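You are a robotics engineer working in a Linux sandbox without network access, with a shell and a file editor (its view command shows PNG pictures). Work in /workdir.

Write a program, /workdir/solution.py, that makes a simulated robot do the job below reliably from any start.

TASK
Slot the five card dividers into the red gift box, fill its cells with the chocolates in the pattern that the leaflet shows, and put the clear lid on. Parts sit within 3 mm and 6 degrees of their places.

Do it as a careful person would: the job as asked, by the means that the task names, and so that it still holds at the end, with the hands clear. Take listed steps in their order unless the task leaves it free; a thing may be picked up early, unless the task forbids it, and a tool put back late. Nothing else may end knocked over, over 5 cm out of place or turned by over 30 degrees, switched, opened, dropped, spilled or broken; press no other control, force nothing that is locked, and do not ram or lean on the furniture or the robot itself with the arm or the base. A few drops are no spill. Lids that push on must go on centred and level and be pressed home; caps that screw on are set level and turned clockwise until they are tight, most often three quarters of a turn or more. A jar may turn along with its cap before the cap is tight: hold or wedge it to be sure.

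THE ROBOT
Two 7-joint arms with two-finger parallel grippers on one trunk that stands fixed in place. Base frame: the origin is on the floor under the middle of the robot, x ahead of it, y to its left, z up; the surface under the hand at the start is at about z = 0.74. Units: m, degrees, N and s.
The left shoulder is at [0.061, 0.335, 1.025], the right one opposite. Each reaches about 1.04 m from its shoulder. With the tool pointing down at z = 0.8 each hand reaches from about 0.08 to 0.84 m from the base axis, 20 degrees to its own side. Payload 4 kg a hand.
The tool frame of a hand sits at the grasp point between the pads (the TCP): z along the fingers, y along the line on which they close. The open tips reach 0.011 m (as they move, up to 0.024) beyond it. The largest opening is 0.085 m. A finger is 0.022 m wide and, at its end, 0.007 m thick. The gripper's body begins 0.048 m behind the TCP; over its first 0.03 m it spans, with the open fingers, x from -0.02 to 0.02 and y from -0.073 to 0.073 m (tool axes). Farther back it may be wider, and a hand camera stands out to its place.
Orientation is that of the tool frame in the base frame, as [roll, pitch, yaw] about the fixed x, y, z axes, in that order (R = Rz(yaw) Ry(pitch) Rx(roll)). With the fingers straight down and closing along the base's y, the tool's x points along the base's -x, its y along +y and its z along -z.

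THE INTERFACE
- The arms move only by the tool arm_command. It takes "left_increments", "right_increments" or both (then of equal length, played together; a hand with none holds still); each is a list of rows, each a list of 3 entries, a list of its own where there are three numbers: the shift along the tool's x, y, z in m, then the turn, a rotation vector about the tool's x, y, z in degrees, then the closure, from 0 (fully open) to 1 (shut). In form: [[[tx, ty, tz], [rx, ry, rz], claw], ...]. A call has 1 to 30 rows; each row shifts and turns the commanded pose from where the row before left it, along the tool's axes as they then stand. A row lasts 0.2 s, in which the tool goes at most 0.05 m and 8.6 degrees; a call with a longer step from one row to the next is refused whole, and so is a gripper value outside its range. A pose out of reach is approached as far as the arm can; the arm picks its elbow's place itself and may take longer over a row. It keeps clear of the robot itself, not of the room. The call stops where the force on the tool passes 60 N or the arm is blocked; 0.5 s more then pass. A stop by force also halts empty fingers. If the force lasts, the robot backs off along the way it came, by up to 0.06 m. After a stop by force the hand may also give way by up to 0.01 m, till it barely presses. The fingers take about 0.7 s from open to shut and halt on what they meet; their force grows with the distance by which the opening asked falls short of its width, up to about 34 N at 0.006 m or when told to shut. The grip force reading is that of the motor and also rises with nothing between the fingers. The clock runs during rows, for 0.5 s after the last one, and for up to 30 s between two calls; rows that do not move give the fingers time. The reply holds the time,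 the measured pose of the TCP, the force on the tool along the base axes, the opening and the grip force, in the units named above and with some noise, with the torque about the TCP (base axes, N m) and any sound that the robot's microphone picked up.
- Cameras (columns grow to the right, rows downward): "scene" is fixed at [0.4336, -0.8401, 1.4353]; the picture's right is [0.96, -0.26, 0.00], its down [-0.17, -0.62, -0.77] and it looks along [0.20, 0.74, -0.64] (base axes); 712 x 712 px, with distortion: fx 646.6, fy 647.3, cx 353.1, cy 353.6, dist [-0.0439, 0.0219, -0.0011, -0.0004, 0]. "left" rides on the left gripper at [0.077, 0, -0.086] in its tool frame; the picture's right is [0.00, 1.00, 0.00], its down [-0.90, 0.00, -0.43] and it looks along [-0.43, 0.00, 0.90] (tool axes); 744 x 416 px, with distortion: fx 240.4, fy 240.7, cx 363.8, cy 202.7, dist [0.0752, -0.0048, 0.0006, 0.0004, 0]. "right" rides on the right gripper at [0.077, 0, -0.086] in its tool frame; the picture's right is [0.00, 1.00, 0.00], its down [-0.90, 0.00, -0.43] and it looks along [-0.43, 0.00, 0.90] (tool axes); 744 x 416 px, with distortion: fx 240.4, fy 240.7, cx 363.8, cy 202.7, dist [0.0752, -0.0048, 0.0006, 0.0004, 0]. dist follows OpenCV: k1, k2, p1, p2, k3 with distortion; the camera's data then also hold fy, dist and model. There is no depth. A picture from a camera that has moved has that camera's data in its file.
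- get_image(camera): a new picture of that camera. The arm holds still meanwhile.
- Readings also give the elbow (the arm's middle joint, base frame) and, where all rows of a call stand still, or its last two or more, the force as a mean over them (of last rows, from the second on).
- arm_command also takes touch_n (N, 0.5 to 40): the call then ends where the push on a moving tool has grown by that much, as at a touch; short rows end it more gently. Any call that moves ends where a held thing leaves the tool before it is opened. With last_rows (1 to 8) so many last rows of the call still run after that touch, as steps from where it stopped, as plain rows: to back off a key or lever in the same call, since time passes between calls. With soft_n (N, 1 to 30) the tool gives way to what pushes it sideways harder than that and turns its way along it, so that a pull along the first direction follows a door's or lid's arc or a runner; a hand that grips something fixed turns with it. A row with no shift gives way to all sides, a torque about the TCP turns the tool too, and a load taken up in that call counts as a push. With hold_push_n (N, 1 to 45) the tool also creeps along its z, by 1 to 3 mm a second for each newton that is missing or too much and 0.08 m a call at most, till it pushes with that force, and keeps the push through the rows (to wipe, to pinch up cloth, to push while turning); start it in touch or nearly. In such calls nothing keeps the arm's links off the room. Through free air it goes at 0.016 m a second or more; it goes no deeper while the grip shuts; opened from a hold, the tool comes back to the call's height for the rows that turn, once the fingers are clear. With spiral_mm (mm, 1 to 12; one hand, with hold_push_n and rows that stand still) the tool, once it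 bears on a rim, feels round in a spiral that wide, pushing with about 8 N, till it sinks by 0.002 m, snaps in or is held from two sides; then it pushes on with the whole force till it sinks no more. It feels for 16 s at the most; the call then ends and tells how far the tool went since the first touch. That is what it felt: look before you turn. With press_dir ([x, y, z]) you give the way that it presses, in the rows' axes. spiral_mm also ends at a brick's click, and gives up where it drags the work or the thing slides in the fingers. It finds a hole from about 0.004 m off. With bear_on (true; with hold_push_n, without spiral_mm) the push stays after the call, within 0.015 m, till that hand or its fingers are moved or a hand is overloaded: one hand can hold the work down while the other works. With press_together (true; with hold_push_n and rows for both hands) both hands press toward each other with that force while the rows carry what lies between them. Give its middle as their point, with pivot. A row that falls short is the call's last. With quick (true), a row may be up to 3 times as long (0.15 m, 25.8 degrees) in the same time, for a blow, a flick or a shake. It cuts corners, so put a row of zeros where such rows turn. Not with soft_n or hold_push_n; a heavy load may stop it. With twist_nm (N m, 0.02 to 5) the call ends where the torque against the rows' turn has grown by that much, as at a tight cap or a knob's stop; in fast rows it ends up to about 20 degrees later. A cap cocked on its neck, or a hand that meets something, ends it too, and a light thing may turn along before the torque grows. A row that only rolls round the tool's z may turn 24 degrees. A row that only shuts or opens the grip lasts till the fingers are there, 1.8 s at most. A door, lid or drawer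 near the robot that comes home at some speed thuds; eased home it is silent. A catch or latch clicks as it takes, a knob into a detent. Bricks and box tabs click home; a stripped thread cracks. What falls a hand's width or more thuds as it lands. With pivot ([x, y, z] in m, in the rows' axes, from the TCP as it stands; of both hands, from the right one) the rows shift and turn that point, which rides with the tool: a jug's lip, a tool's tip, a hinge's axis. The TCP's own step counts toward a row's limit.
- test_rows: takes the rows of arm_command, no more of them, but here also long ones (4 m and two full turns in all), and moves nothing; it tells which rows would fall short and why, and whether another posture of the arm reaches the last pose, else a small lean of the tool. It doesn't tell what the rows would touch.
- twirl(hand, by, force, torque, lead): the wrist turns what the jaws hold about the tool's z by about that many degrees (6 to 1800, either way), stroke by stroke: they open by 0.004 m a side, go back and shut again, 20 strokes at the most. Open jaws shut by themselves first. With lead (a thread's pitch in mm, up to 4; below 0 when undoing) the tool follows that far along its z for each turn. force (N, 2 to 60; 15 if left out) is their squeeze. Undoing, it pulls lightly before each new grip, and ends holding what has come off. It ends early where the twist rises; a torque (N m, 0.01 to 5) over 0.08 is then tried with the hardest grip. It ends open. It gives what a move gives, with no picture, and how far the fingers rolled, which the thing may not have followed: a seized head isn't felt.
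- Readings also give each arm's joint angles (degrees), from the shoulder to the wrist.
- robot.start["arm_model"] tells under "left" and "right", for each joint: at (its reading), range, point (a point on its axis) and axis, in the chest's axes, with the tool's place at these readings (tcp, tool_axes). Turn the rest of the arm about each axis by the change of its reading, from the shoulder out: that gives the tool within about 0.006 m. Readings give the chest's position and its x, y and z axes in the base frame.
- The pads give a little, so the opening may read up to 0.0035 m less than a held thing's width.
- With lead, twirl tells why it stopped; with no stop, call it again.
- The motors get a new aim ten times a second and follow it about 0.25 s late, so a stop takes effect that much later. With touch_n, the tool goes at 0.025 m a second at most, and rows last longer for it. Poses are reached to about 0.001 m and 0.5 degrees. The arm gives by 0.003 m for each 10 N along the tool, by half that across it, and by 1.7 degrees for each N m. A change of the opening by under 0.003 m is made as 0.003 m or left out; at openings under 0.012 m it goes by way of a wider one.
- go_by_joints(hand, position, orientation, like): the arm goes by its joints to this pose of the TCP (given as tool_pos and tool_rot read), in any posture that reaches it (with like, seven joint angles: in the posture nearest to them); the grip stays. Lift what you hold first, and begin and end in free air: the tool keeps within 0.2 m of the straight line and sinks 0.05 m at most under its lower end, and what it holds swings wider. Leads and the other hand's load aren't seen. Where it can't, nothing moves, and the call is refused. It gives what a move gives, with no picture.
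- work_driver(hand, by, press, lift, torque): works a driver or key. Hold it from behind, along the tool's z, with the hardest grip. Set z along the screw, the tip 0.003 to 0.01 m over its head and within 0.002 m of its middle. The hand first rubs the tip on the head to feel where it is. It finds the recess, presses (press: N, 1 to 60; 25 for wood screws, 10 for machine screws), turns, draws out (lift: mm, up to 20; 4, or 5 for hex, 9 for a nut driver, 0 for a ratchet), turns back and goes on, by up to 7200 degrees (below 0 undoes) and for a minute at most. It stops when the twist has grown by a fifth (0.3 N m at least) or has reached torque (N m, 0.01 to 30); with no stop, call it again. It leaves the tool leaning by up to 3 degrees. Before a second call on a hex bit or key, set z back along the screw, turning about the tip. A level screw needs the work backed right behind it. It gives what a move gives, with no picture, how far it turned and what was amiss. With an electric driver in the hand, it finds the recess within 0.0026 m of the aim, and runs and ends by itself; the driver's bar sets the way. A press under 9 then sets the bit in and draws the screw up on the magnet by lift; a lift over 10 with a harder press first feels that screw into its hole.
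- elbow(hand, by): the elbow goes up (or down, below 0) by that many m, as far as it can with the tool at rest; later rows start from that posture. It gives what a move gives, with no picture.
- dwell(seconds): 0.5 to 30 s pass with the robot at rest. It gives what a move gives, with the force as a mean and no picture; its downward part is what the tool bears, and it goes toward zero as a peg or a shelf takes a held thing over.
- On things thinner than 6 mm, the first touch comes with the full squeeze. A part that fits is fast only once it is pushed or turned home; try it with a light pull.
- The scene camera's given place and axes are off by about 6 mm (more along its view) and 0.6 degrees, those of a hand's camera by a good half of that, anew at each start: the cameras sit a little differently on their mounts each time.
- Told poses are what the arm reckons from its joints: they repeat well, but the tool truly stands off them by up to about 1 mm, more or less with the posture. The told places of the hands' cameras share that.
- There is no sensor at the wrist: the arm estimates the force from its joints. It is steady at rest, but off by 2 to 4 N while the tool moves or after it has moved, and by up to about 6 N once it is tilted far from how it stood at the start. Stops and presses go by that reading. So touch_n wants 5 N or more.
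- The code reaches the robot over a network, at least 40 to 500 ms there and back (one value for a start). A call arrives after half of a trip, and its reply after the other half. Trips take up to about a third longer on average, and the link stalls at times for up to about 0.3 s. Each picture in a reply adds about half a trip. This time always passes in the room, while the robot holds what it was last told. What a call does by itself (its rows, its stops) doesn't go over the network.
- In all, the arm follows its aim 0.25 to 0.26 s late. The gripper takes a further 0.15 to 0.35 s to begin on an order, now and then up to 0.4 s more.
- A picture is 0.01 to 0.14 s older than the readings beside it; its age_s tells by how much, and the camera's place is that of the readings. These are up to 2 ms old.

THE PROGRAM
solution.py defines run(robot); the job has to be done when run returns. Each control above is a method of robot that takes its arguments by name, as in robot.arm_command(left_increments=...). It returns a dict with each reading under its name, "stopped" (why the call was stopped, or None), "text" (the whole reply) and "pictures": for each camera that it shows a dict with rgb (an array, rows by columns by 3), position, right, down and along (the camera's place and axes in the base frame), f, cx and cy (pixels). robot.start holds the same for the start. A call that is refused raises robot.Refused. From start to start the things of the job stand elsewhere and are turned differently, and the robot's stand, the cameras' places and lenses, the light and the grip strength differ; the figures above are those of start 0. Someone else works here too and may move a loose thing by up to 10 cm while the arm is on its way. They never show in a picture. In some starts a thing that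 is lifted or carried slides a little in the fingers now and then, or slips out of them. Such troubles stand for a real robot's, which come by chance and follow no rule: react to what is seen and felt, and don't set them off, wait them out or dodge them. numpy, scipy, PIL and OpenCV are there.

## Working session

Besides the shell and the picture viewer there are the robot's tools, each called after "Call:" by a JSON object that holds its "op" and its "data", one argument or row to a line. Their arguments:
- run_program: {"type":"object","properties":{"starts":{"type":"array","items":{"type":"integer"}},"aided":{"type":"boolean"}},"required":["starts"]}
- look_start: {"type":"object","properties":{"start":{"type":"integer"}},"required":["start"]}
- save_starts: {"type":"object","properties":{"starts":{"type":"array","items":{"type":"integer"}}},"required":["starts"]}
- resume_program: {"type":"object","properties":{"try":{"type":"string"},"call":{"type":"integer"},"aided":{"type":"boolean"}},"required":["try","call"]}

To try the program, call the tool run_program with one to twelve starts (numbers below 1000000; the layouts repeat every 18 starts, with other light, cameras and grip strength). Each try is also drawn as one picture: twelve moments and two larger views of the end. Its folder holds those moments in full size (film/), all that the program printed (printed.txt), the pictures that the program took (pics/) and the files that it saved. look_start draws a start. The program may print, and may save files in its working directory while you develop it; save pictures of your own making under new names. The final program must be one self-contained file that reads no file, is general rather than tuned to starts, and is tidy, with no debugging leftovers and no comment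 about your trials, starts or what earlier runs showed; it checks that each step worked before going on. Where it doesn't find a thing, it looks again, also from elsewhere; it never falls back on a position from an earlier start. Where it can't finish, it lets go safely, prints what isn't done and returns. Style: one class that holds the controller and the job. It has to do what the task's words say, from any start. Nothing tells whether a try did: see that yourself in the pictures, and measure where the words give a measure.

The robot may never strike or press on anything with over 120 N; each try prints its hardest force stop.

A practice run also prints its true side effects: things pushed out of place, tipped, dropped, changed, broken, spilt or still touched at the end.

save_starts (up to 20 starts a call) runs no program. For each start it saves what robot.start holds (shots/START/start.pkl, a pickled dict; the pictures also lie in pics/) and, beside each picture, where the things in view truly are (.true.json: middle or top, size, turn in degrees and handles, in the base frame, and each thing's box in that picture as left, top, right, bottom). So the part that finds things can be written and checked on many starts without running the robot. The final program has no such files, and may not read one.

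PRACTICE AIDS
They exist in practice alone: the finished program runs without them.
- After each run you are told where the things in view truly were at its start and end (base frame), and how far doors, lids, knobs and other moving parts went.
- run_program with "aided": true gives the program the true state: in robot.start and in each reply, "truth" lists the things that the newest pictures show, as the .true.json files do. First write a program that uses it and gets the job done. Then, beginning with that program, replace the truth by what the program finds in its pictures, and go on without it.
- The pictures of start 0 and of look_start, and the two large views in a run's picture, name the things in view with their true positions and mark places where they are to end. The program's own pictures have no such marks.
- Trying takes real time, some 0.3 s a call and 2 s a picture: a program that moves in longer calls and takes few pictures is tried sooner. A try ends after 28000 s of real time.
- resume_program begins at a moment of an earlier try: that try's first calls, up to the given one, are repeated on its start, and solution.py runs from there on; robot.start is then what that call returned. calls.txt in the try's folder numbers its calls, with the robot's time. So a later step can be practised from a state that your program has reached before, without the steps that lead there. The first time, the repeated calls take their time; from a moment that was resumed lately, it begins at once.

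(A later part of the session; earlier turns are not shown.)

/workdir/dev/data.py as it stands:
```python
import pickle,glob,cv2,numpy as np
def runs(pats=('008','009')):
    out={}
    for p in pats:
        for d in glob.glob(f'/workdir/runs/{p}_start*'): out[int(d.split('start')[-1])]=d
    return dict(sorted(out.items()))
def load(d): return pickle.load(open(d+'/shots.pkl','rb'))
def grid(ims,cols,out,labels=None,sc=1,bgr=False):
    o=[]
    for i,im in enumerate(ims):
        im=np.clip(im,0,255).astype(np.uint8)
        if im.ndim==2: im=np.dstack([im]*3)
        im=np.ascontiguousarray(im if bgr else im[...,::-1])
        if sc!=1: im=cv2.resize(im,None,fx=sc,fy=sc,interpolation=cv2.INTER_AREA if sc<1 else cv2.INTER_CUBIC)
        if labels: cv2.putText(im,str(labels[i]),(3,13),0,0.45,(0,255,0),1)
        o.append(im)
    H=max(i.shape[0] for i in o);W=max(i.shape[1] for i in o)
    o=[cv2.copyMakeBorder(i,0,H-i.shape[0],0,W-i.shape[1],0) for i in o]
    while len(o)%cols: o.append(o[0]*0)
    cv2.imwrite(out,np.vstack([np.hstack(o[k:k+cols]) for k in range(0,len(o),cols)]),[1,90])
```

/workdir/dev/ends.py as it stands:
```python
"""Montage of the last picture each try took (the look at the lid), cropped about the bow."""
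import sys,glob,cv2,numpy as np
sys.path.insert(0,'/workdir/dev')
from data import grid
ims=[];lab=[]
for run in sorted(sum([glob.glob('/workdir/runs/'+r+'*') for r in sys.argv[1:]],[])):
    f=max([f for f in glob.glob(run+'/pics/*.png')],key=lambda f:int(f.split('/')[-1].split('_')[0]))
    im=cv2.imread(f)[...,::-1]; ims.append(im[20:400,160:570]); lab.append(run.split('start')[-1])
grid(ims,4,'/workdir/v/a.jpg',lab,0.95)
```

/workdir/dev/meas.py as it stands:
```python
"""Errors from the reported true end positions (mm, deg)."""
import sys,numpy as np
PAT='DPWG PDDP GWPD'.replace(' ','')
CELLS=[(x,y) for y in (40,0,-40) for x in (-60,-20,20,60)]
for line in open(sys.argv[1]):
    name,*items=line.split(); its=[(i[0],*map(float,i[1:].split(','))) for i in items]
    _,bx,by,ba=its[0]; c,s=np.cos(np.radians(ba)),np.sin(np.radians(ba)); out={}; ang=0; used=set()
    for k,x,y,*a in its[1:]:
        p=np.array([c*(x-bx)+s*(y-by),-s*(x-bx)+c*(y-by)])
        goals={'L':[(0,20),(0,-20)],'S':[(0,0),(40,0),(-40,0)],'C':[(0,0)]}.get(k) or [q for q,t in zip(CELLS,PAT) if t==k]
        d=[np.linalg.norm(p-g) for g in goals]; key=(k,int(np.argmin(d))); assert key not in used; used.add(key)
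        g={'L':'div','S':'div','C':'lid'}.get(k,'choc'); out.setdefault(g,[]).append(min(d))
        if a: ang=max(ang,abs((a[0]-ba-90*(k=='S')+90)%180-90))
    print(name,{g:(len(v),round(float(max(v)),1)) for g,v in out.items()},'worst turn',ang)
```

Call:
{"op": "run_program", "data": {
  "starts": [6012,6013,6014,6015,6016,6017,6018,6019,6020,6021,6022,6023]
}}

```text
start 6012: the program ran to its end; ended at 1047 s after 622 calls; force stops 0; side effects: none; picture: runs/058_start6012/film.png
truly, at the start (base frame, m): red gift box middle [0.578, 0.036, 0.751], turned 180.0 degrees; long card divider middle [0.621, 0.327, 0.756], turned -98.0 degrees; long card divider middle [0.558, 0.336, 0.756], turned -98.0 degrees; short card divider middle [0.494, 0.344, 0.756], turned -98.0 degrees; short card divider middle [0.526, 0.34, 0.756], turned -98.0 degrees; short card divider middle [0.589, 0.331, 0.756], turned -98.0 degrees; dark chocolate middle [0.464, -0.36, 0.752], turned 159.0 degrees; dark chocolate middle [0.599, -0.319, 0.764], turned 15.0 degrees; dark chocolate middle [0.741, -0.057, 0.752], turned 70.0 degrees; dark chocolate middle [0.636, -0.22, 0.764], turned 30.0 degrees; raspberry chocolate middle [0.659, -0.368, 0.751], turned -161.0 degrees; raspberry chocolate middle [0.739, -0.319, 0.751], turned -47.0 degrees; raspberry chocolate middle [0.602, -0.398, 0.751], turned 58.0 degrees; raspberry chocolate middle [0.521, -0.313, 0.763], turned -77.0 degrees; white truffle middle [0.759, -0.172, 0.752], turned -136.0 degrees; white truffle middle [0.537, -0.409, 0.752], turned -176.0 degrees
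truly, at the end (base frame, m): red gift box middle [0.579, 0.036, 0.751], turned 180.0 degrees; long card divider middle [0.579, 0.016, 0.752], turned 180.0 degrees; long card divider middle [0.58, 0.057, 0.752], turned 180.0 degrees; short card divider middle [0.539, 0.037, 0.752], turned -90.0 degrees; short card divider middle [0.62, 0.037, 0.752], turned -90.0 degrees; short card divider middle [0.579, 0.037, 0.752], turned -90.0 degrees; dark chocolate middle [0.518, 0.075, 0.756], turned 127.0 degrees; dark chocolate middle [0.599, 0.036, 0.756], turned 20.0 degrees; dark chocolate middle [0.559, 0.037, 0.756], turned 58.0 degrees; dark chocolate middle [0.639, -0.005, 0.756], turned 33.0 degrees; raspberry chocolate middle [0.519, 0.035, 0.755], turned -123.0 degrees; raspberry chocolate middle [0.639, 0.036, 0.755], turned -71.0 degrees; raspberry chocolate middle [0.599, -0.004, 0.755], turned 58.0 degrees; raspberry chocolate middle [0.558, 0.075, 0.755], turned -69.0 degrees; white truffle middle [0.6, 0.075, 0.756], turned 179.0 degrees; white truffle middle [0.56, -0.005, 0.756], turned -149.0 degrees

start 6013: the program ran to its end; ended at 867 s after 600 calls; force stops 0; side effects: none; picture: runs/058_start6013/film.png
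truly, at the start (base frame, m): red gift box middle [0.614, 0.083, 0.751], turned 51.0 degrees; long card divider middle [0.801, 0.337, 0.756], turned -108.0 degrees; long card divider middle [0.74, 0.357, 0.756], turned -108.0 degrees; short card divider middle [0.679, 0.377, 0.756], turned -108.0 degrees; short card divider middle [0.71, 0.367, 0.756], turned -108.0 degrees; short card divider middle [0.77, 0.347, 0.756], turned -108.0 degrees; dark chocolate middle [0.61, -0.15, 0.764], turned -55.0 degrees; dark chocolate middle [0.728, -0.352, 0.752], turned 116.0 degrees; dark chocolate middle [0.54, -0.242, 0.752], turned 12.0 degrees; dark chocolate middle [0.764, 0.0, 0.752], turned -151.0 degrees; raspberry chocolate middle [0.533, -0.178, 0.751], turned 125.0 degrees; raspberry chocolate middle [0.786, -0.174, 0.751], turned 44.0 degrees; raspberry chocolate middle [0.677, -0.142, 0.763], turned -47.0 degrees; raspberry chocolate middle [0.784, -0.09, 0.751], turned -169.0 degrees; white truffle middle [0.677, -0.353, 0.753], turned -117.0 degrees; white truffle middle [0.599, -0.231, 0.764], turned -78.0 degrees
truly, at the end (base frame, m): red gift box middle [0.615, 0.082, 0.751], turned 51.0 degrees; long card divider middle [0.63, 0.069, 0.752], turned -129.0 degrees; long card divider middle [0.599, 0.094, 0.752], turned -129.0 degrees; short card divider middle [0.614, 0.081, 0.752], turned -39.0 degrees; short card divider middle [0.64, 0.113, 0.752], turned -39.0 degrees; short card divider middle [0.589, 0.05, 0.752], turned -39.0 degrees; dark chocolate middle [0.627, 0.097, 0.756], turned -39.0 degrees; dark chocolate middle [0.546, 0.06, 0.756], turned 150.0 degrees; dark chocolate middle [0.602, 0.066, 0.756], turned 40.0 degrees; dark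 chocolate middle [0.684, 0.103, 0.756], turned 155.0 degrees; raspberry chocolate middle [0.571, 0.092, 0.755], turned 81.0 degrees; raspberry chocolate middle [0.654, 0.128, 0.755], turned 42.0 degrees; raspberry chocolate middle [0.577, 0.035, 0.755], turned -50.0 degrees; raspberry chocolate middle [0.659, 0.073, 0.755], turned -172.0 degrees; white truffle middle [0.634, 0.042, 0.756], turned 108.0 degrees; white truffle middle [0.596, 0.123, 0.756], turned -80.0 degrees

start 6014: the program ran to its end; ended at 1234 s after 703 calls; force stops 0; side effects: none; picture: runs/058_start6014/film.png
truly, at the start (base frame, m): red gift box middle [0.643, 0.061, 0.751], turned 1.0 degrees; long card divider middle [0.681, 0.295, 0.756], turned -69.0 degrees; long card divider middle [0.621, 0.272, 0.756], turned -69.0 degrees; short card divider middle [0.562, 0.249, 0.756], turned -69.0 degrees; short card divider middle [0.592, 0.261, 0.756], turned -69.0 degrees; short card divider middle [0.651, 0.284, 0.756], turned -69.0 degrees; dark chocolate middle [0.491, 0.06, 0.752], turned 150.0 degrees; dark chocolate middle [0.502, -0.178, 0.752], turned 83.0 degrees; dark chocolate middle [0.678, -0.257, 0.764], turned -107.0 degrees; dark chocolate middle [0.506, 0.013, 0.752], turned -95.0 degrees; raspberry chocolate middle [0.548, -0.328, 0.751], turned -180.0 degrees; raspberry chocolate middle [0.645, -0.311, 0.763], turned -64.0 degrees; raspberry chocolate middle [0.658, -0.066, 0.753], turned -2.0 degrees; raspberry chocolate middle [0.789, -0.272, 0.751], turned -175.0 degrees; white truffle middle [0.724, -0.079, 0.752], turned 44.0 degrees; white truffle middle [0.781, -0.05, 0.752], turned 42.0 degrees
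truly, at the end (base frame, m): red gift box middle [0.643, 0.061, 0.751], turned 1.0 degrees; long card divider middle [0.643, 0.041, 0.752], turned 1.0 degrees; long card divider middle [0.643, 0.081, 0.752], turned 1.0 degrees; short card divider middle [0.643, 0.061, 0.752], turned -90.0 degrees; short card divider middle [0.683, 0.061, 0.752], turned -90.0 degrees; short card divider middle [0.603, 0.06, 0.752], turned -91.0 degrees; dark chocolate middle [0.704, 0.02, 0.756], turned 136.0 degrees; dark chocolate middle [0.665, 0.06, 0.756], turned 32.0 degrees; dark chocolate middle [0.624, 0.06, 0.756], turned -115.0 degrees; dark chocolate middle [0.583, 0.1, 0.756], turned -82.0 degrees; raspberry chocolate middle [0.664, 0.02, 0.755], turned -148.0 degrees; raspberry chocolate middle [0.582, 0.06, 0.755], turned -58.0 degrees; raspberry chocolate middle [0.624, 0.1, 0.755], turned -90.0 degrees; raspberry chocolate middle [0.704, 0.06, 0.755], turned -130.0 degrees; white truffle middle [0.663, 0.099, 0.756], turned 0.0 degrees; white truffle middle [0.624, 0.02, 0.756], turned 59.0 degrees
A part left the fingers during the work on the chocolates

start 6015: the program ran to its end; ended at 979 s after 591 calls; force stops 0; side effects: none; picture: runs/058_start6015/film.png
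truly, at the start (base frame, m): red gift box middle [0.625, 0.086, 0.751], turned -91.0 degrees; long card divider middle [0.607, 0.351, 0.756], turned -93.0 degrees; long card divider middle [0.544, 0.354, 0.756], turned -93.0 degrees; short card divider middle [0.48, 0.358, 0.756], turned -93.0 degrees; short card divider middle [0.512, 0.356, 0.756], turned -93.0 degrees; short card divider middle [0.576, 0.352, 0.756], turned -93.0 degrees; dark chocolate middle [0.531, -0.323, 0.752], turned 61.0 degrees; dark chocolate middle [0.549, -0.11, 0.752], turned 143.0 degrees; dark chocolate middle [0.614, 0.209, 0.752], turned 6.0 degrees; dark chocolate middle [0.787, -0.159, 0.752], turned 14.0 degrees; raspberry chocolate middle [0.506, 0.062, 0.751], turned 128.0 degrees; raspberry chocolate middle [0.578, -0.052, 0.763], turned 55.0 degrees; raspberry chocolate middle [0.746, -0.258, 0.763], turned 82.0 degrees; raspberry chocolate middle [0.534, -0.234, 0.751], turned 92.0 degrees; white truffle middle [0.807, -0.041, 0.752], turned -107.0 degrees; white truffle middle [0.713, -0.092, 0.764], turned -85.0 degrees
truly, at the end (base frame, m): red gift box middle [0.626, 0.085, 0.751], turned -91.0 degrees; long card divider middle [0.605, 0.085, 0.752], turned -91.0 degrees; long card divider middle [0.646, 0.086, 0.752], turned -91.0 degrees; short card divider middle [0.625, 0.045, 0.752], turned -179.0 degrees; short card divider middle [0.626, 0.126, 0.752], turned -178.0 degrees; short card divider middle [0.626, 0.085, 0.752], turned -179.0 degrees; dark chocolate middle [0.585, 0.025, 0.756], turned 29.0 degrees; dark chocolate middle [0.627, 0.066, 0.756], turned 95.0 degrees; dark chocolate middle [0.665, 0.144, 0.756], turned -6.0 degrees; dark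 chocolate middle [0.626, 0.104, 0.756], turned 51.0 degrees; raspberry chocolate middle [0.625, 0.025, 0.755], turned 132.0 degrees; raspberry chocolate middle [0.626, 0.145, 0.755], turned 40.0 degrees; raspberry chocolate middle [0.667, 0.105, 0.755], turned 89.0 degrees; raspberry chocolate middle [0.585, 0.065, 0.755], turned 93.0 degrees; white truffle middle [0.586, 0.106, 0.756], turned -91.0 degrees; white truffle middle [0.664, 0.065, 0.756], turned -82.0 degrees

start 6016: the program ran to its end; ended at 1027 s after 770 calls; force stops 0; side effects: none; picture: runs/058_start6016/film.png
truly, at the start (base frame, m): red gift box middle [0.584, 0.142, 0.751], turned -89.0 degrees; long card divider middle [0.656, 0.358, 0.756], turned -74.0 degrees; long card divider middle [0.595, 0.34, 0.756], turned -74.0 degrees; short card divider middle [0.533, 0.323, 0.756], turned -74.0 degrees; short card divider middle [0.564, 0.332, 0.756], turned -74.0 degrees; short card divider middle [0.625, 0.349, 0.756], turned -74.0 degrees; dark chocolate middle [0.443, -0.071, 0.752], turned 41.0 degrees; dark chocolate middle [0.583, -0.093, 0.764], turned -108.0 degrees; dark chocolate middle [0.459, 0.223, 0.752], turned -5.0 degrees; dark chocolate middle [0.449, 0.053, 0.752], turned -159.0 degrees; raspberry chocolate middle [0.456, -0.003, 0.751], turned 87.0 degrees; raspberry chocolate middle [0.637, -0.21, 0.763], turned -71.0 degrees; raspberry chocolate middle [0.508, -0.3, 0.751], turned -129.0 degrees; raspberry chocolate middle [0.539, -0.231, 0.763], turned -81.0 degrees; white truffle middle [0.737, -0.095, 0.752], turned -43.0 degrees; white truffle middle [0.508, -0.159, 0.764], turned 65.0 degrees
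truly, at the end (base frame, m): red gift box middle [0.586, 0.142, 0.751], turned -89.0 degrees; long card divider middle [0.606, 0.141, 0.752], turned -89.0 degrees; long card divider middle [0.565, 0.141, 0.752], turned -89.0 degrees; short card divider middle [0.585, 0.181, 0.752], turned 1.0 degrees; short card divider middle [0.586, 0.141, 0.752], turned 2.0 degrees; short card divider middle [0.586, 0.1, 0.752], turned 1.0 degrees; dark chocolate middle [0.546, 0.081, 0.756], turned 47.0 degrees; dark chocolate middle [0.584, 0.161, 0.756], turned -177.0 degrees; dark chocolate middle [0.624, 0.201, 0.756], turned 25.0 degrees; dark chocolate middle [0.587, 0.121, 0.756], turned -163.0 degrees; raspberry chocolate middle [0.584, 0.201, 0.755], turned 116.0 degrees; raspberry chocolate middle [0.545, 0.121, 0.755], turned -76.0 degrees; raspberry chocolate middle [0.624, 0.163, 0.755], turned -147.0 degrees; raspberry chocolate middle [0.585, 0.081, 0.755], turned -91.0 degrees; white truffle middle [0.625, 0.121, 0.756], turned 26.0 degrees; white truffle middle [0.545, 0.16, 0.756], turned 61.0 degrees

start 6017: the program ran to its end; ended at 819 s after 612 calls; force stops 0; side effects: none; picture: runs/058_start6017/film.png
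truly, at the start (base frame, m): red gift box middle [0.508, 0.084, 0.751], turned 135.0 degrees; long card divider middle [0.786, 0.298, 0.756], turned -57.0 degrees; long card divider middle [0.732, 0.264, 0.756], turned -57.0 degrees; short card divider middle [0.678, 0.229, 0.756], turned -57.0 degrees; short card divider middle [0.705, 0.247, 0.756], turned -57.0 degrees; short card divider middle [0.759, 0.281, 0.756], turned -57.0 degrees; dark chocolate middle [0.659, -0.17, 0.764], turned 141.0 degrees; dark chocolate middle [0.486, -0.199, 0.752], turned 105.0 degrees; dark chocolate middle [0.575, -0.177, 0.764], turned -92.0 degrees; dark chocolate middle [0.709, -0.447, 0.752], turned 5.0 degrees; raspberry chocolate middle [0.543, -0.308, 0.751], turned 64.0 degrees; raspberry chocolate middle [0.795, -0.436, 0.751], turned 159.0 degrees; raspberry chocolate middle [0.816, -0.163, 0.751], turned 112.0 degrees; raspberry chocolate middle [0.722, -0.349, 0.763], turned 108.0 degrees; white truffle middle [0.804, -0.292, 0.752], turned -124.0 degrees; white truffle middle [0.794, -0.384, 0.752], turned -146.0 degrees
truly, at the end (base frame, m): red gift box middle [0.509, 0.083, 0.751], turned 136.0 degrees; long card divider middle [0.523, 0.097, 0.752], turned -44.0 degrees; long card divider middle [0.495, 0.069, 0.752], turned -44.0 degrees; short card divider middle [0.51, 0.083, 0.752], turned -134.0 degrees; short card divider middle [0.481, 0.111, 0.752], turned -134.0 degrees; short card divider middle [0.538, 0.055, 0.752], turned -134.0 degrees; dark chocolate middle [0.494, 0.153, 0.756], turned 152.0 degrees; dark chocolate middle [0.495, 0.095, 0.756], turned 144.0 degrees; dark chocolate middle [0.524, 0.012, 0.756], turned -75.0 degrees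; dark chocolate middle [0.525, 0.069, 0.756], turned 46.0 degrees; raspberry chocolate middle [0.495, 0.04, 0.755], turned 82.0 degrees; raspberry chocolate middle [0.523, 0.124, 0.755], turned 162.0 degrees; raspberry chocolate middle [0.467, 0.125, 0.755], turned 155.0 degrees; raspberry chocolate middle [0.553, 0.04, 0.755], turned 134.0 degrees; white truffle middle [0.467, 0.068, 0.756], turned -108.0 degrees; white truffle middle [0.551, 0.097, 0.756], turned -144.0 degrees

start 6018: the program ran to its end; ended at 1198 s after 765 calls; force stops 0; side effects: none; picture: runs/058_start6018/film.png
truly, at the start (base frame, m): red gift box middle [0.448, 0.066, 0.751], turned -178.0 degrees; long card divider middle [0.59, 0.315, 0.756], turned -120.0 degrees; long card divider middle [0.535, 0.347, 0.756], turned -120.0 degrees; short card divider middle [0.479, 0.379, 0.756], turned -120.0 degrees; short card divider middle [0.507, 0.363, 0.756], turned -120.0 degrees; short card divider middle [0.563, 0.331, 0.756], turned -120.0 degrees; dark chocolate middle [0.686, 0.187, 0.752], turned -87.0 degrees; dark chocolate middle [0.759, -0.351, 0.752], turned 132.0 degrees; dark chocolate middle [0.817, -0.174, 0.752], turned 141.0 degrees; dark chocolate middle [0.819, -0.058, 0.752], turned 78.0 degrees; raspberry chocolate middle [0.837, -0.003, 0.751], turned 91.0 degrees; raspberry chocolate middle [0.758, -0.01, 0.751], turned 159.0 degrees; raspberry chocolate middle [0.504, -0.275, 0.751], turned 91.0 degrees; raspberry chocolate middle [0.501, -0.209, 0.751], turned 6.0 degrees; white truffle middle [0.739, 0.093, 0.752], turned -13.0 degrees; white truffle middle [0.706, -0.082, 0.764], turned -141.0 degrees
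truly, at the end (base frame, m): red gift box middle [0.448, 0.066, 0.751], turned -178.0 degrees; long card divider middle [0.447, 0.086, 0.752], turned -178.0 degrees; long card divider middle [0.448, 0.046, 0.752], turned -178.0 degrees; short card divider middle [0.407, 0.065, 0.752], turned -88.0 degrees; short card divider middle [0.488, 0.068, 0.752], turned -88.0 degrees; short card divider middle [0.447, 0.066, 0.752], turned -89.0 degrees; dark chocolate middle [0.428, 0.065, 0.756], turned -56.0 degrees; dark chocolate middle [0.51, 0.028, 0.756], turned 132.0 degrees; dark chocolate middle [0.468, 0.067, 0.756], turned -57.0 degrees; dark chocolate middle [0.388, 0.103, 0.756], turned 89.0 degrees; raspberry chocolate middle [0.47, 0.027, 0.755], turned 49.0 degrees; raspberry chocolate middle [0.508, 0.069, 0.755], turned 166.0 degrees; raspberry chocolate middle [0.388, 0.063, 0.755], turned 94.0 degrees; raspberry chocolate middle [0.426, 0.104, 0.755], turned -3.0 degrees; white truffle middle [0.43, 0.025, 0.756], turned 13.0 degrees; white truffle middle [0.467, 0.107, 0.756], turned 180.0 degrees
A part left the fingers during the work on the chocolates
A part left the fingers during the work on the chocolates

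start 6019: the program ran to its end; ended at 818 s after 642 calls; force stops 0; side effects: none; picture: runs/058_start6019/film.png
truly, at the start (base frame, m): red gift box middle [0.593, 0.019, 0.751], turned 169.0 degrees; long card divider middle [0.706, 0.333, 0.756], turned -77.0 degrees; long card divider middle [0.644, 0.319, 0.756], turned -77.0 degrees; short card divider middle [0.582, 0.304, 0.756], turned -77.0 degrees; short card divider middle [0.613, 0.312, 0.756], turned -77.0 degrees; short card divider middle [0.675, 0.326, 0.756], turned -77.0 degrees; dark chocolate middle [0.765, -0.11, 0.752], turned -2.0 degrees; dark chocolate middle [0.497, -0.161, 0.752], turned -6.0 degrees; dark chocolate middle [0.605, 0.154, 0.752], turned -12.0 degrees; dark chocolate middle [0.664, -0.155, 0.764], turned -179.0 degrees; raspberry chocolate middle [0.464, -0.286, 0.751], turned 114.0 degrees; raspberry chocolate middle [0.561, -0.242, 0.763], turned -83.0 degrees; raspberry chocolate middle [0.76, -0.299, 0.751], turned 166.0 degrees; raspberry chocolate middle [0.511, -0.375, 0.751], turned -58.0 degrees; white truffle middle [0.668, -0.325, 0.764], turned 167.0 degrees; white truffle middle [0.752, -0.163, 0.752], turned 105.0 degrees
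truly, at the end (base frame, m): red gift box middle [0.594, 0.018, 0.751], turned 168.0 degrees; long card divider middle [0.598, 0.038, 0.752], turned -12.0 degrees; long card divider middle [0.59, -0.002, 0.752], turned -12.0 degrees; short card divider middle [0.554, 0.026, 0.752], turned -102.0 degrees; short card divider middle [0.634, 0.01, 0.752], turned -102.0 degrees; dark chocolate middle [0.574, 0.021, 0.756], turned -11.0 degrees; dark chocolate middle [0.644, -0.035, 0.756], turned -65.0 degrees; dark chocolate middle [0.612, 0.013, 0.756], turned 17.0 degrees; dark chocolate middle [0.542, 0.07, 0.756], turned -176.0 degrees; raspberry chocolate middle [0.581, 0.062, 0.755], turned 59.0 degrees; raspberry chocolate middle [0.604, -0.026, 0.755], turned -77.0 degrees; raspberry chocolate middle [0.536, 0.031, 0.755], turned 167.0 degrees; raspberry chocolate middle [0.652, 0.006, 0.755], turned -55.0 degrees; white truffle middle [0.62, 0.054, 0.756], turned 166.0 degrees; white truffle middle [0.566, -0.017, 0.756], turned 109.0 degrees; gold praline middle [0.526, -0.008, 0.756], turned -86.0 degrees
A part left the fingers during the work on the dividers
A part left the fingers during the work on the chocolates

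start 6020: the program ran to its end; ended at 976 s after 581 calls; force stops 0; side effects: none; picture: runs/058_start6020/film.png
truly, at the start (base frame, m): red gift box middle [0.596, -0.077, 0.751], turned -86.0 degrees; long card divider middle [0.699, 0.244, 0.756], turned -66.0 degrees; long card divider middle [0.64, 0.219, 0.756], turned -66.0 degrees; short card divider middle [0.582, 0.193, 0.756], turned -66.0 degrees; short card divider middle [0.611, 0.206, 0.756], turned -66.0 degrees; short card divider middle [0.67, 0.231, 0.756], turned -66.0 degrees; dark chocolate middle [0.506, -0.391, 0.757], turned -149.0 degrees; dark chocolate middle [0.736, -0.42, 0.752], turned -72.0 degrees; dark chocolate middle [0.472, -0.124, 0.752], turned 51.0 degrees; dark chocolate middle [0.445, -0.39, 0.752], turned 103.0 degrees; raspberry chocolate middle [0.757, -0.357, 0.751], turned 10.0 degrees; raspberry chocolate middle [0.568, -0.466, 0.751], turned -83.0 degrees; raspberry chocolate middle [0.485, -0.212, 0.751], turned -159.0 degrees; raspberry chocolate middle [0.763, -0.119, 0.751], turned -141.0 degrees; white truffle middle [0.496, -0.442, 0.752], turned -64.0 degrees; white truffle middle [0.676, -0.283, 0.764], turned -37.0 degrees
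truly, at the end (base frame, m): red gift box middle [0.596, -0.077, 0.751], turned -86.0 degrees; long card divider middle [0.616, -0.076, 0.752], turned -86.0 degrees; long card divider middle [0.576, -0.079, 0.752], turned -86.0 degrees; short card divider middle [0.593, -0.037, 0.752], turned 3.0 degrees; short card divider middle [0.596, -0.078, 0.752], turned 4.0 degrees; short card divider middle [0.599, -0.118, 0.752], turned 3.0 degrees; dark chocolate middle [0.561, -0.139, 0.756], turned -117.0 degrees; dark chocolate middle [0.594, -0.057, 0.756], turned -90.0 degrees; dark chocolate middle [0.596, -0.097, 0.756], turned 34.0 degrees; dark chocolate middle [0.634, -0.014, 0.756], turned 100.0 degrees; raspberry chocolate middle [0.634, -0.056, 0.755], turned 4.0 degrees; raspberry chocolate middle [0.592, -0.017, 0.755], turned -123.0 degrees; raspberry chocolate middle [0.559, -0.1, 0.755], turned -161.0 degrees; raspberry chocolate middle [0.601, -0.137, 0.755], turned -149.0 degrees; white truffle middle [0.637, -0.094, 0.756], turned -47.0 degrees; white truffle middle [0.554, -0.061, 0.756], turned -37.0 degrees

start 6021: the program ran to its end; ended at 756 s after 543 calls; force stops 0; side effects: none; picture: runs/058_start6021/film.png
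truly, at the start (base frame, m): red gift box middle [0.576, 0.035, 0.751], turned -21.0 degrees; long card divider middle [0.711, 0.265, 0.756], turned -67.0 degrees; long card divider middle [0.652, 0.24, 0.756], turned -67.0 degrees; short card divider middle [0.593, 0.215, 0.756], turned -67.0 degrees; short card divider middle [0.623, 0.227, 0.756], turned -67.0 degrees; short card divider middle [0.681, 0.252, 0.756], turned -67.0 degrees; dark chocolate middle [0.518, -0.419, 0.752], turned -149.0 degrees; dark chocolate middle [0.752, -0.419, 0.752], turned 128.0 degrees; dark chocolate middle [0.793, -0.348, 0.752], turned -137.0 degrees; dark chocolate middle [0.727, -0.191, 0.764], turned 69.0 degrees; raspberry chocolate middle [0.605, -0.286, 0.763], turned -90.0 degrees; raspberry chocolate middle [0.489, -0.217, 0.751], turned 166.0 degrees; raspberry chocolate middle [0.632, -0.13, 0.751], turned -44.0 degrees; raspberry chocolate middle [0.543, -0.17, 0.751], turned -56.0 degrees; white truffle middle [0.693, -0.134, 0.752], turned -12.0 degrees; white truffle middle [0.541, -0.218, 0.752], turned 104.0 degrees
truly, at the end (base frame, m): red gift box middle [0.577, 0.036, 0.751], turned -21.0 degrees; long card divider middle [0.584, 0.055, 0.752], turned -21.0 degrees; long card divider middle [0.57, 0.018, 0.752], turned -21.0 degrees; short card divider middle [0.54, 0.051, 0.752], turned -111.0 degrees; short card divider middle [0.577, 0.036, 0.752], turned -111.0 degrees; short card divider middle [0.615, 0.022, 0.752], turned -112.0 degrees; dark chocolate middle [0.618, -0.023, 0.756], turned -170.0 degrees; dark chocolate middle [0.535, 0.096, 0.756], turned 157.0 degrees; dark chocolate middle [0.596, 0.03, 0.756], turned -139.0 degrees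; dark chocolate middle [0.558, 0.044, 0.756], turned 68.0 degrees; raspberry chocolate middle [0.573, 0.081, 0.755], turned -82.0 degrees; raspberry chocolate middle [0.58, -0.008, 0.755], turned 169.0 degrees; raspberry chocolate middle [0.52, 0.058, 0.755], turned -22.0 degrees; raspberry chocolate middle [0.632, 0.015, 0.755], turned -81.0 degrees; white truffle middle [0.611, 0.066, 0.756], turned 6.0 degrees; white truffle middle [0.544, 0.005, 0.756], turned 60.0 degrees

start 6022: the program ran to its end; ended at 793 s after 621 calls; force stops 0; side effects: none; picture: runs/058_start6022/film.png
truly, at the start (base frame, m): red gift box middle [0.613, 0.144, 0.751], turned 113.0 degrees; long card divider middle [0.703, 0.35, 0.756], turned -116.0 degrees; long card divider middle [0.646, 0.379, 0.756], turned -116.0 degrees; short card divider middle [0.588, 0.407, 0.756], turned -116.0 degrees; short card divider middle [0.617, 0.393, 0.756], turned -116.0 degrees; short card divider middle [0.674, 0.364, 0.756], turned -116.0 degrees; dark chocolate middle [0.482, -0.043, 0.752], turned -64.0 degrees; dark chocolate middle [0.547, -0.177, 0.764], turned 70.0 degrees; dark chocolate middle [0.545, -0.298, 0.752], turned 95.0 degrees; dark chocolate middle [0.442, -0.171, 0.752], turned 21.0 degrees; raspberry chocolate middle [0.688, -0.324, 0.751], turned 29.0 degrees; raspberry chocolate middle [0.453, -0.229, 0.751], turned 50.0 degrees; raspberry chocolate middle [0.451, 0.083, 0.751], turned 72.0 degrees; raspberry chocolate middle [0.63, -0.134, 0.763], turned 47.0 degrees; white truffle middle [0.758, -0.207, 0.752], turned -175.0 degrees; white truffle middle [0.661, -0.224, 0.764], turned 143.0 degrees
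truly, at the end (base frame, m): red gift box middle [0.615, 0.145, 0.751], turned 113.0 degrees; long card divider middle [0.634, 0.153, 0.752], turned -67.0 degrees; long card divider middle [0.597, 0.137, 0.752], turned -67.0 degrees; short card divider middle [0.631, 0.108, 0.752], turned -157.0 degrees; short card divider middle [0.599, 0.182, 0.752], turned -158.0 degrees; dark chocolate middle [0.624, 0.126, 0.756], turned -98.0 degrees; dark chocolate middle [0.628, 0.216, 0.756], turned 23.0 degrees; dark chocolate middle [0.609, 0.163, 0.756], turned 91.0 degrees; dark chocolate middle [0.602, 0.074, 0.756], turned 22.0 degrees; raspberry chocolate middle [0.645, 0.18, 0.755], turned -130.0 degrees; raspberry chocolate middle [0.587, 0.112, 0.755], turned 56.0 degrees; raspberry chocolate middle [0.64, 0.09, 0.755], turned 71.0 degrees; raspberry chocolate middle [0.59, 0.2, 0.755], turned 49.0 degrees; white truffle middle [0.57, 0.147, 0.756], turned -164.0 degrees; white truffle middle [0.66, 0.143, 0.756], turned 179.0 degrees; gold praline middle [0.555, 0.184, 0.756], turned -125.0 degrees
A part left the fingers during the work on the dividers

start 6023: the program ran to its end; ended at 802 s after 556 calls; force stops 0; side effects: none; picture: runs/058_start6023/film.png
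truly, at the start (base frame, m): red gift box middle [0.595, 0.063, 0.751], turned 21.0 degrees; long card divider middle [0.718, 0.292, 0.756], turned -95.0 degrees; long card divider middle [0.655, 0.298, 0.756], turned -95.0 degrees; short card divider middle [0.591, 0.304, 0.756], turned -95.0 degrees; short card divider middle [0.623, 0.301, 0.756], turned -95.0 degrees; short card divider middle [0.687, 0.295, 0.756], turned -95.0 degrees; dark chocolate middle [0.491, -0.232, 0.752], turned 71.0 degrees; dark chocolate middle [0.437, 0.03, 0.752], turned -158.0 degrees; dark chocolate middle [0.615, -0.323, 0.764], turned -116.0 degrees; dark chocolate middle [0.447, -0.136, 0.752], turned -27.0 degrees; raspberry chocolate middle [0.544, -0.088, 0.756], turned 166.0 degrees; raspberry chocolate middle [0.656, -0.417, 0.751], turned 176.0 degrees; raspberry chocolate middle [0.757, -0.243, 0.751], turned -78.0 degrees; raspberry chocolate middle [0.583, -0.409, 0.751], turned -27.0 degrees; white truffle middle [0.665, -0.068, 0.752], turned -166.0 degrees; white truffle middle [0.493, -0.3, 0.752], turned -8.0 degrees
truly, at the end (base frame, m): red gift box middle [0.596, 0.064, 0.751], turned 21.0 degrees; long card divider middle [0.603, 0.045, 0.752], turned -160.0 degrees; long card divider middle [0.589, 0.083, 0.752], turned -160.0 degrees; short card divider middle [0.634, 0.078, 0.752], turned -70.0 degrees; short card divider middle [0.596, 0.064, 0.752], turned -69.0 degrees; short card divider middle [0.558, 0.05, 0.752], turned -69.0 degrees; dark chocolate middle [0.577, 0.056, 0.756], turned 67.0 degrees; dark chocolate middle [0.614, 0.072, 0.756], turned -128.0 degrees; dark chocolate middle [0.667, 0.048, 0.756], turned -69.0 degrees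; dark chocolate middle [0.526, 0.08, 0.756], turned -34.0 degrees; raspberry chocolate middle [0.563, 0.095, 0.755], turned -129.0 degrees; raspberry chocolate middle [0.628, 0.033, 0.755], turned 163.0 degrees; raspberry chocolate middle [0.539, 0.043, 0.755], turned -95.0 degrees; raspberry chocolate middle [0.651, 0.085, 0.755], turned -65.0 degrees; white truffle middle [0.6, 0.108, 0.756], turned -168.0 degrees; white truffle middle [0.591, 0.02, 0.756], turned -52.0 degrees
```

```bash
cd /workdir/dev; python ends.py 058; cat > t058.txt <<'E'
6012 B579,36,180 L579,16,180 L580,57,180 S539,37,-90 S620,37,-90 S579,37,-90 D518,75 D599,36 D559,37 D639,-5 P519,35 P639,36 P599,-4 P558,75 W600,75 W560,-5
6013 B615,82,51 L630,69,-129 L599,94,-129 S614,81,-39 S640,113,-39 S589,50,-39 D627,97 D546,60 D602,66 D684,103 P571,92 P654,128 P577,35 P659,73 W634,42 W596,123
6014 B643,61,1 L643,41,1 L643,81,1 S643,61,-90 S683,61,-90 S603,60,-91 D704,20 D665,60 D624,60 D583,100 P664,20 P582,60 P624,100 P704,60 W663,99 W624,20
6015 B626,85,-91 L605,85,-91 L646,86,-91 S625,45,-179 S626,126,-178 S626,85,-179 D585,25 D627,66 D665,144 D626,104 P625,25 P626,145 P667,105 P585,65 W586,106 W664,65
6016 B586,142,-89 L606,141,-89 L565,141,-89 S585,181,1 S586,141,2 S586,100,1 D546,81 D584,161 D624,201 D587,121 P584,201 P545,121 P624,163 P585,81 W625,121 W545,160
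6017 B509,83,136 L523,97,-44 L495,69,-44 S510,83,-134 S481,111,-134 S538,55,-134 D494,153 D495,95 D524,12 D525,69 P495,40 P523,124 P467,125 P553,40 W467,68 W551,97
6018 B448,66,-178 L447,86,-178 L448,46,-178 S407,65,-88 S488,68,-88 S447,66,-89 D428,65 D510,28 D468,67 D388,103 P470,27 P508,69 P388,63 P426,104 W430,25 W467,107
6019 B594,18,168 L598,38,-12 L590,-2,-12 S554,26,-102 S634,10,-102 D574,21 D644,-35 D612,13 D542,70 P581,62 P604,-26 P536,31 P652,6 W620,54 W566,-17 G526,-8
6020 B596,-77,-86 L616,-76,-86 L576,-79,-86 S593,-37,3 S596,-78,4 S599,-118,3 D561,-139 D594,-57 D596,-97 D634,-14 P634,-56 P592,-17 P559,-100 P601,-137 W637,-94 W554,-61
6021 B577,36,-21 L584,55,-21 L570,18,-21 S540,51,-111 S577,36,-111 S615,22,-112 D618,-23 D535,96 D596,30 D558,44 P573,81 P580,-8 P520,58 P632,15 W611,66 W544,5
6022 B615,145,113 L634,153,-67 L597,137,-67 S631,108,-157 S599,182,-158 D624,126 D628,216 D609,163 D602,74 P645,180 P587,112 P640,90 P590,200 W570,147 W660,143 G555,184
6023 B596,64,21 L603,45,-160 L589,83,-160 S634,78,-70 S596,64,-69 S558,50,-69 D577,56 D614,72 D667,48 D526,80 P563,95 P628,33 P539,43 P651,85 W600,108 W591,20
E
python meas.py t058.txt; cd ..; cmp solution.py final_v3.py && cmp solution.py runs/058_start6023/solution.py && echo same; grep -l "Not done" runs/05[78]*/printed.txt; grep -c "left the fingers" runs/05[78]*/printed.txt | grep -v ':0'
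```

```text
6012 {'div': (5, 1.4), 'choc': (10, 1.4)} worst turn 0
6013 {'div': (5, 1.4), 'choc': (10, 1.4)} worst turn 0
6014 {'div': (5, 0.7), 'choc': (10, 2.4)} worst turn 2.0
6015 {'div': (5, 1.3), 'choc': (10, 2.1)} worst turn 3.0
6016 {'div': (5, 2.1), 'choc': (10, 2.3)} worst turn 1.0
6017 {'div': (5, 1.0), 'choc': (10, 1.9)} worst turn 0
6018 {'div': (5, 1.1), 'choc': (10, 1.6)} worst turn 1.0
6019 {'div': (4, 0.9), 'choc': (11, 2.1)} worst turn 0
6020 {'div': (5, 1.1), 'choc': (10, 2.3)} worst turn 1.0
6021 {'div': (5, 0.7), 'choc': (10, 1.4)} worst turn 1.0
6022 {'div': (4, 0.6), 'choc': (11, 1.9)} worst turn 1.0
6023 {'div': (5, 0.7), 'choc': (10, 1.3)} worst turn 1.0
same
runs/057_start6006/printed.txt:1
runs/057_start6010/printed.txt:1
runs/057_start6011/printed.txt:2
runs/058_start6014/printed.txt:1
runs/058_start6018/printed.txt:2
runs/058_start6019/printed.txt:2
runs/058_start6022/printed.txt:1
```

View /workdir/v/a.jpg

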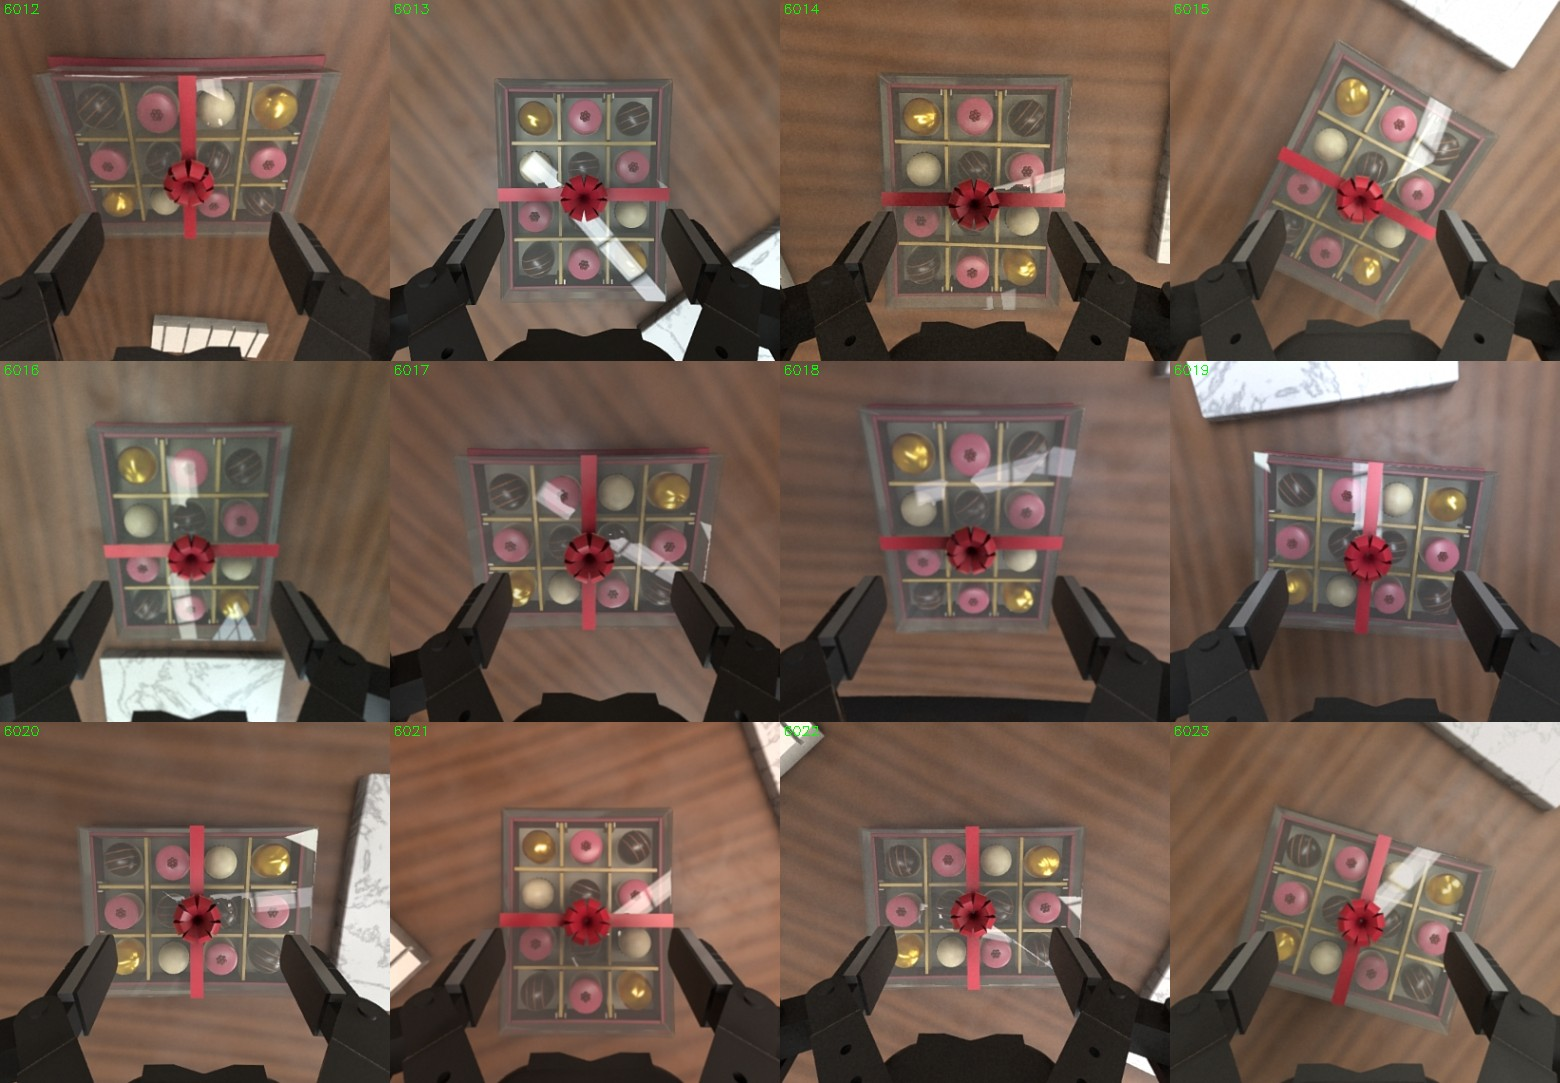

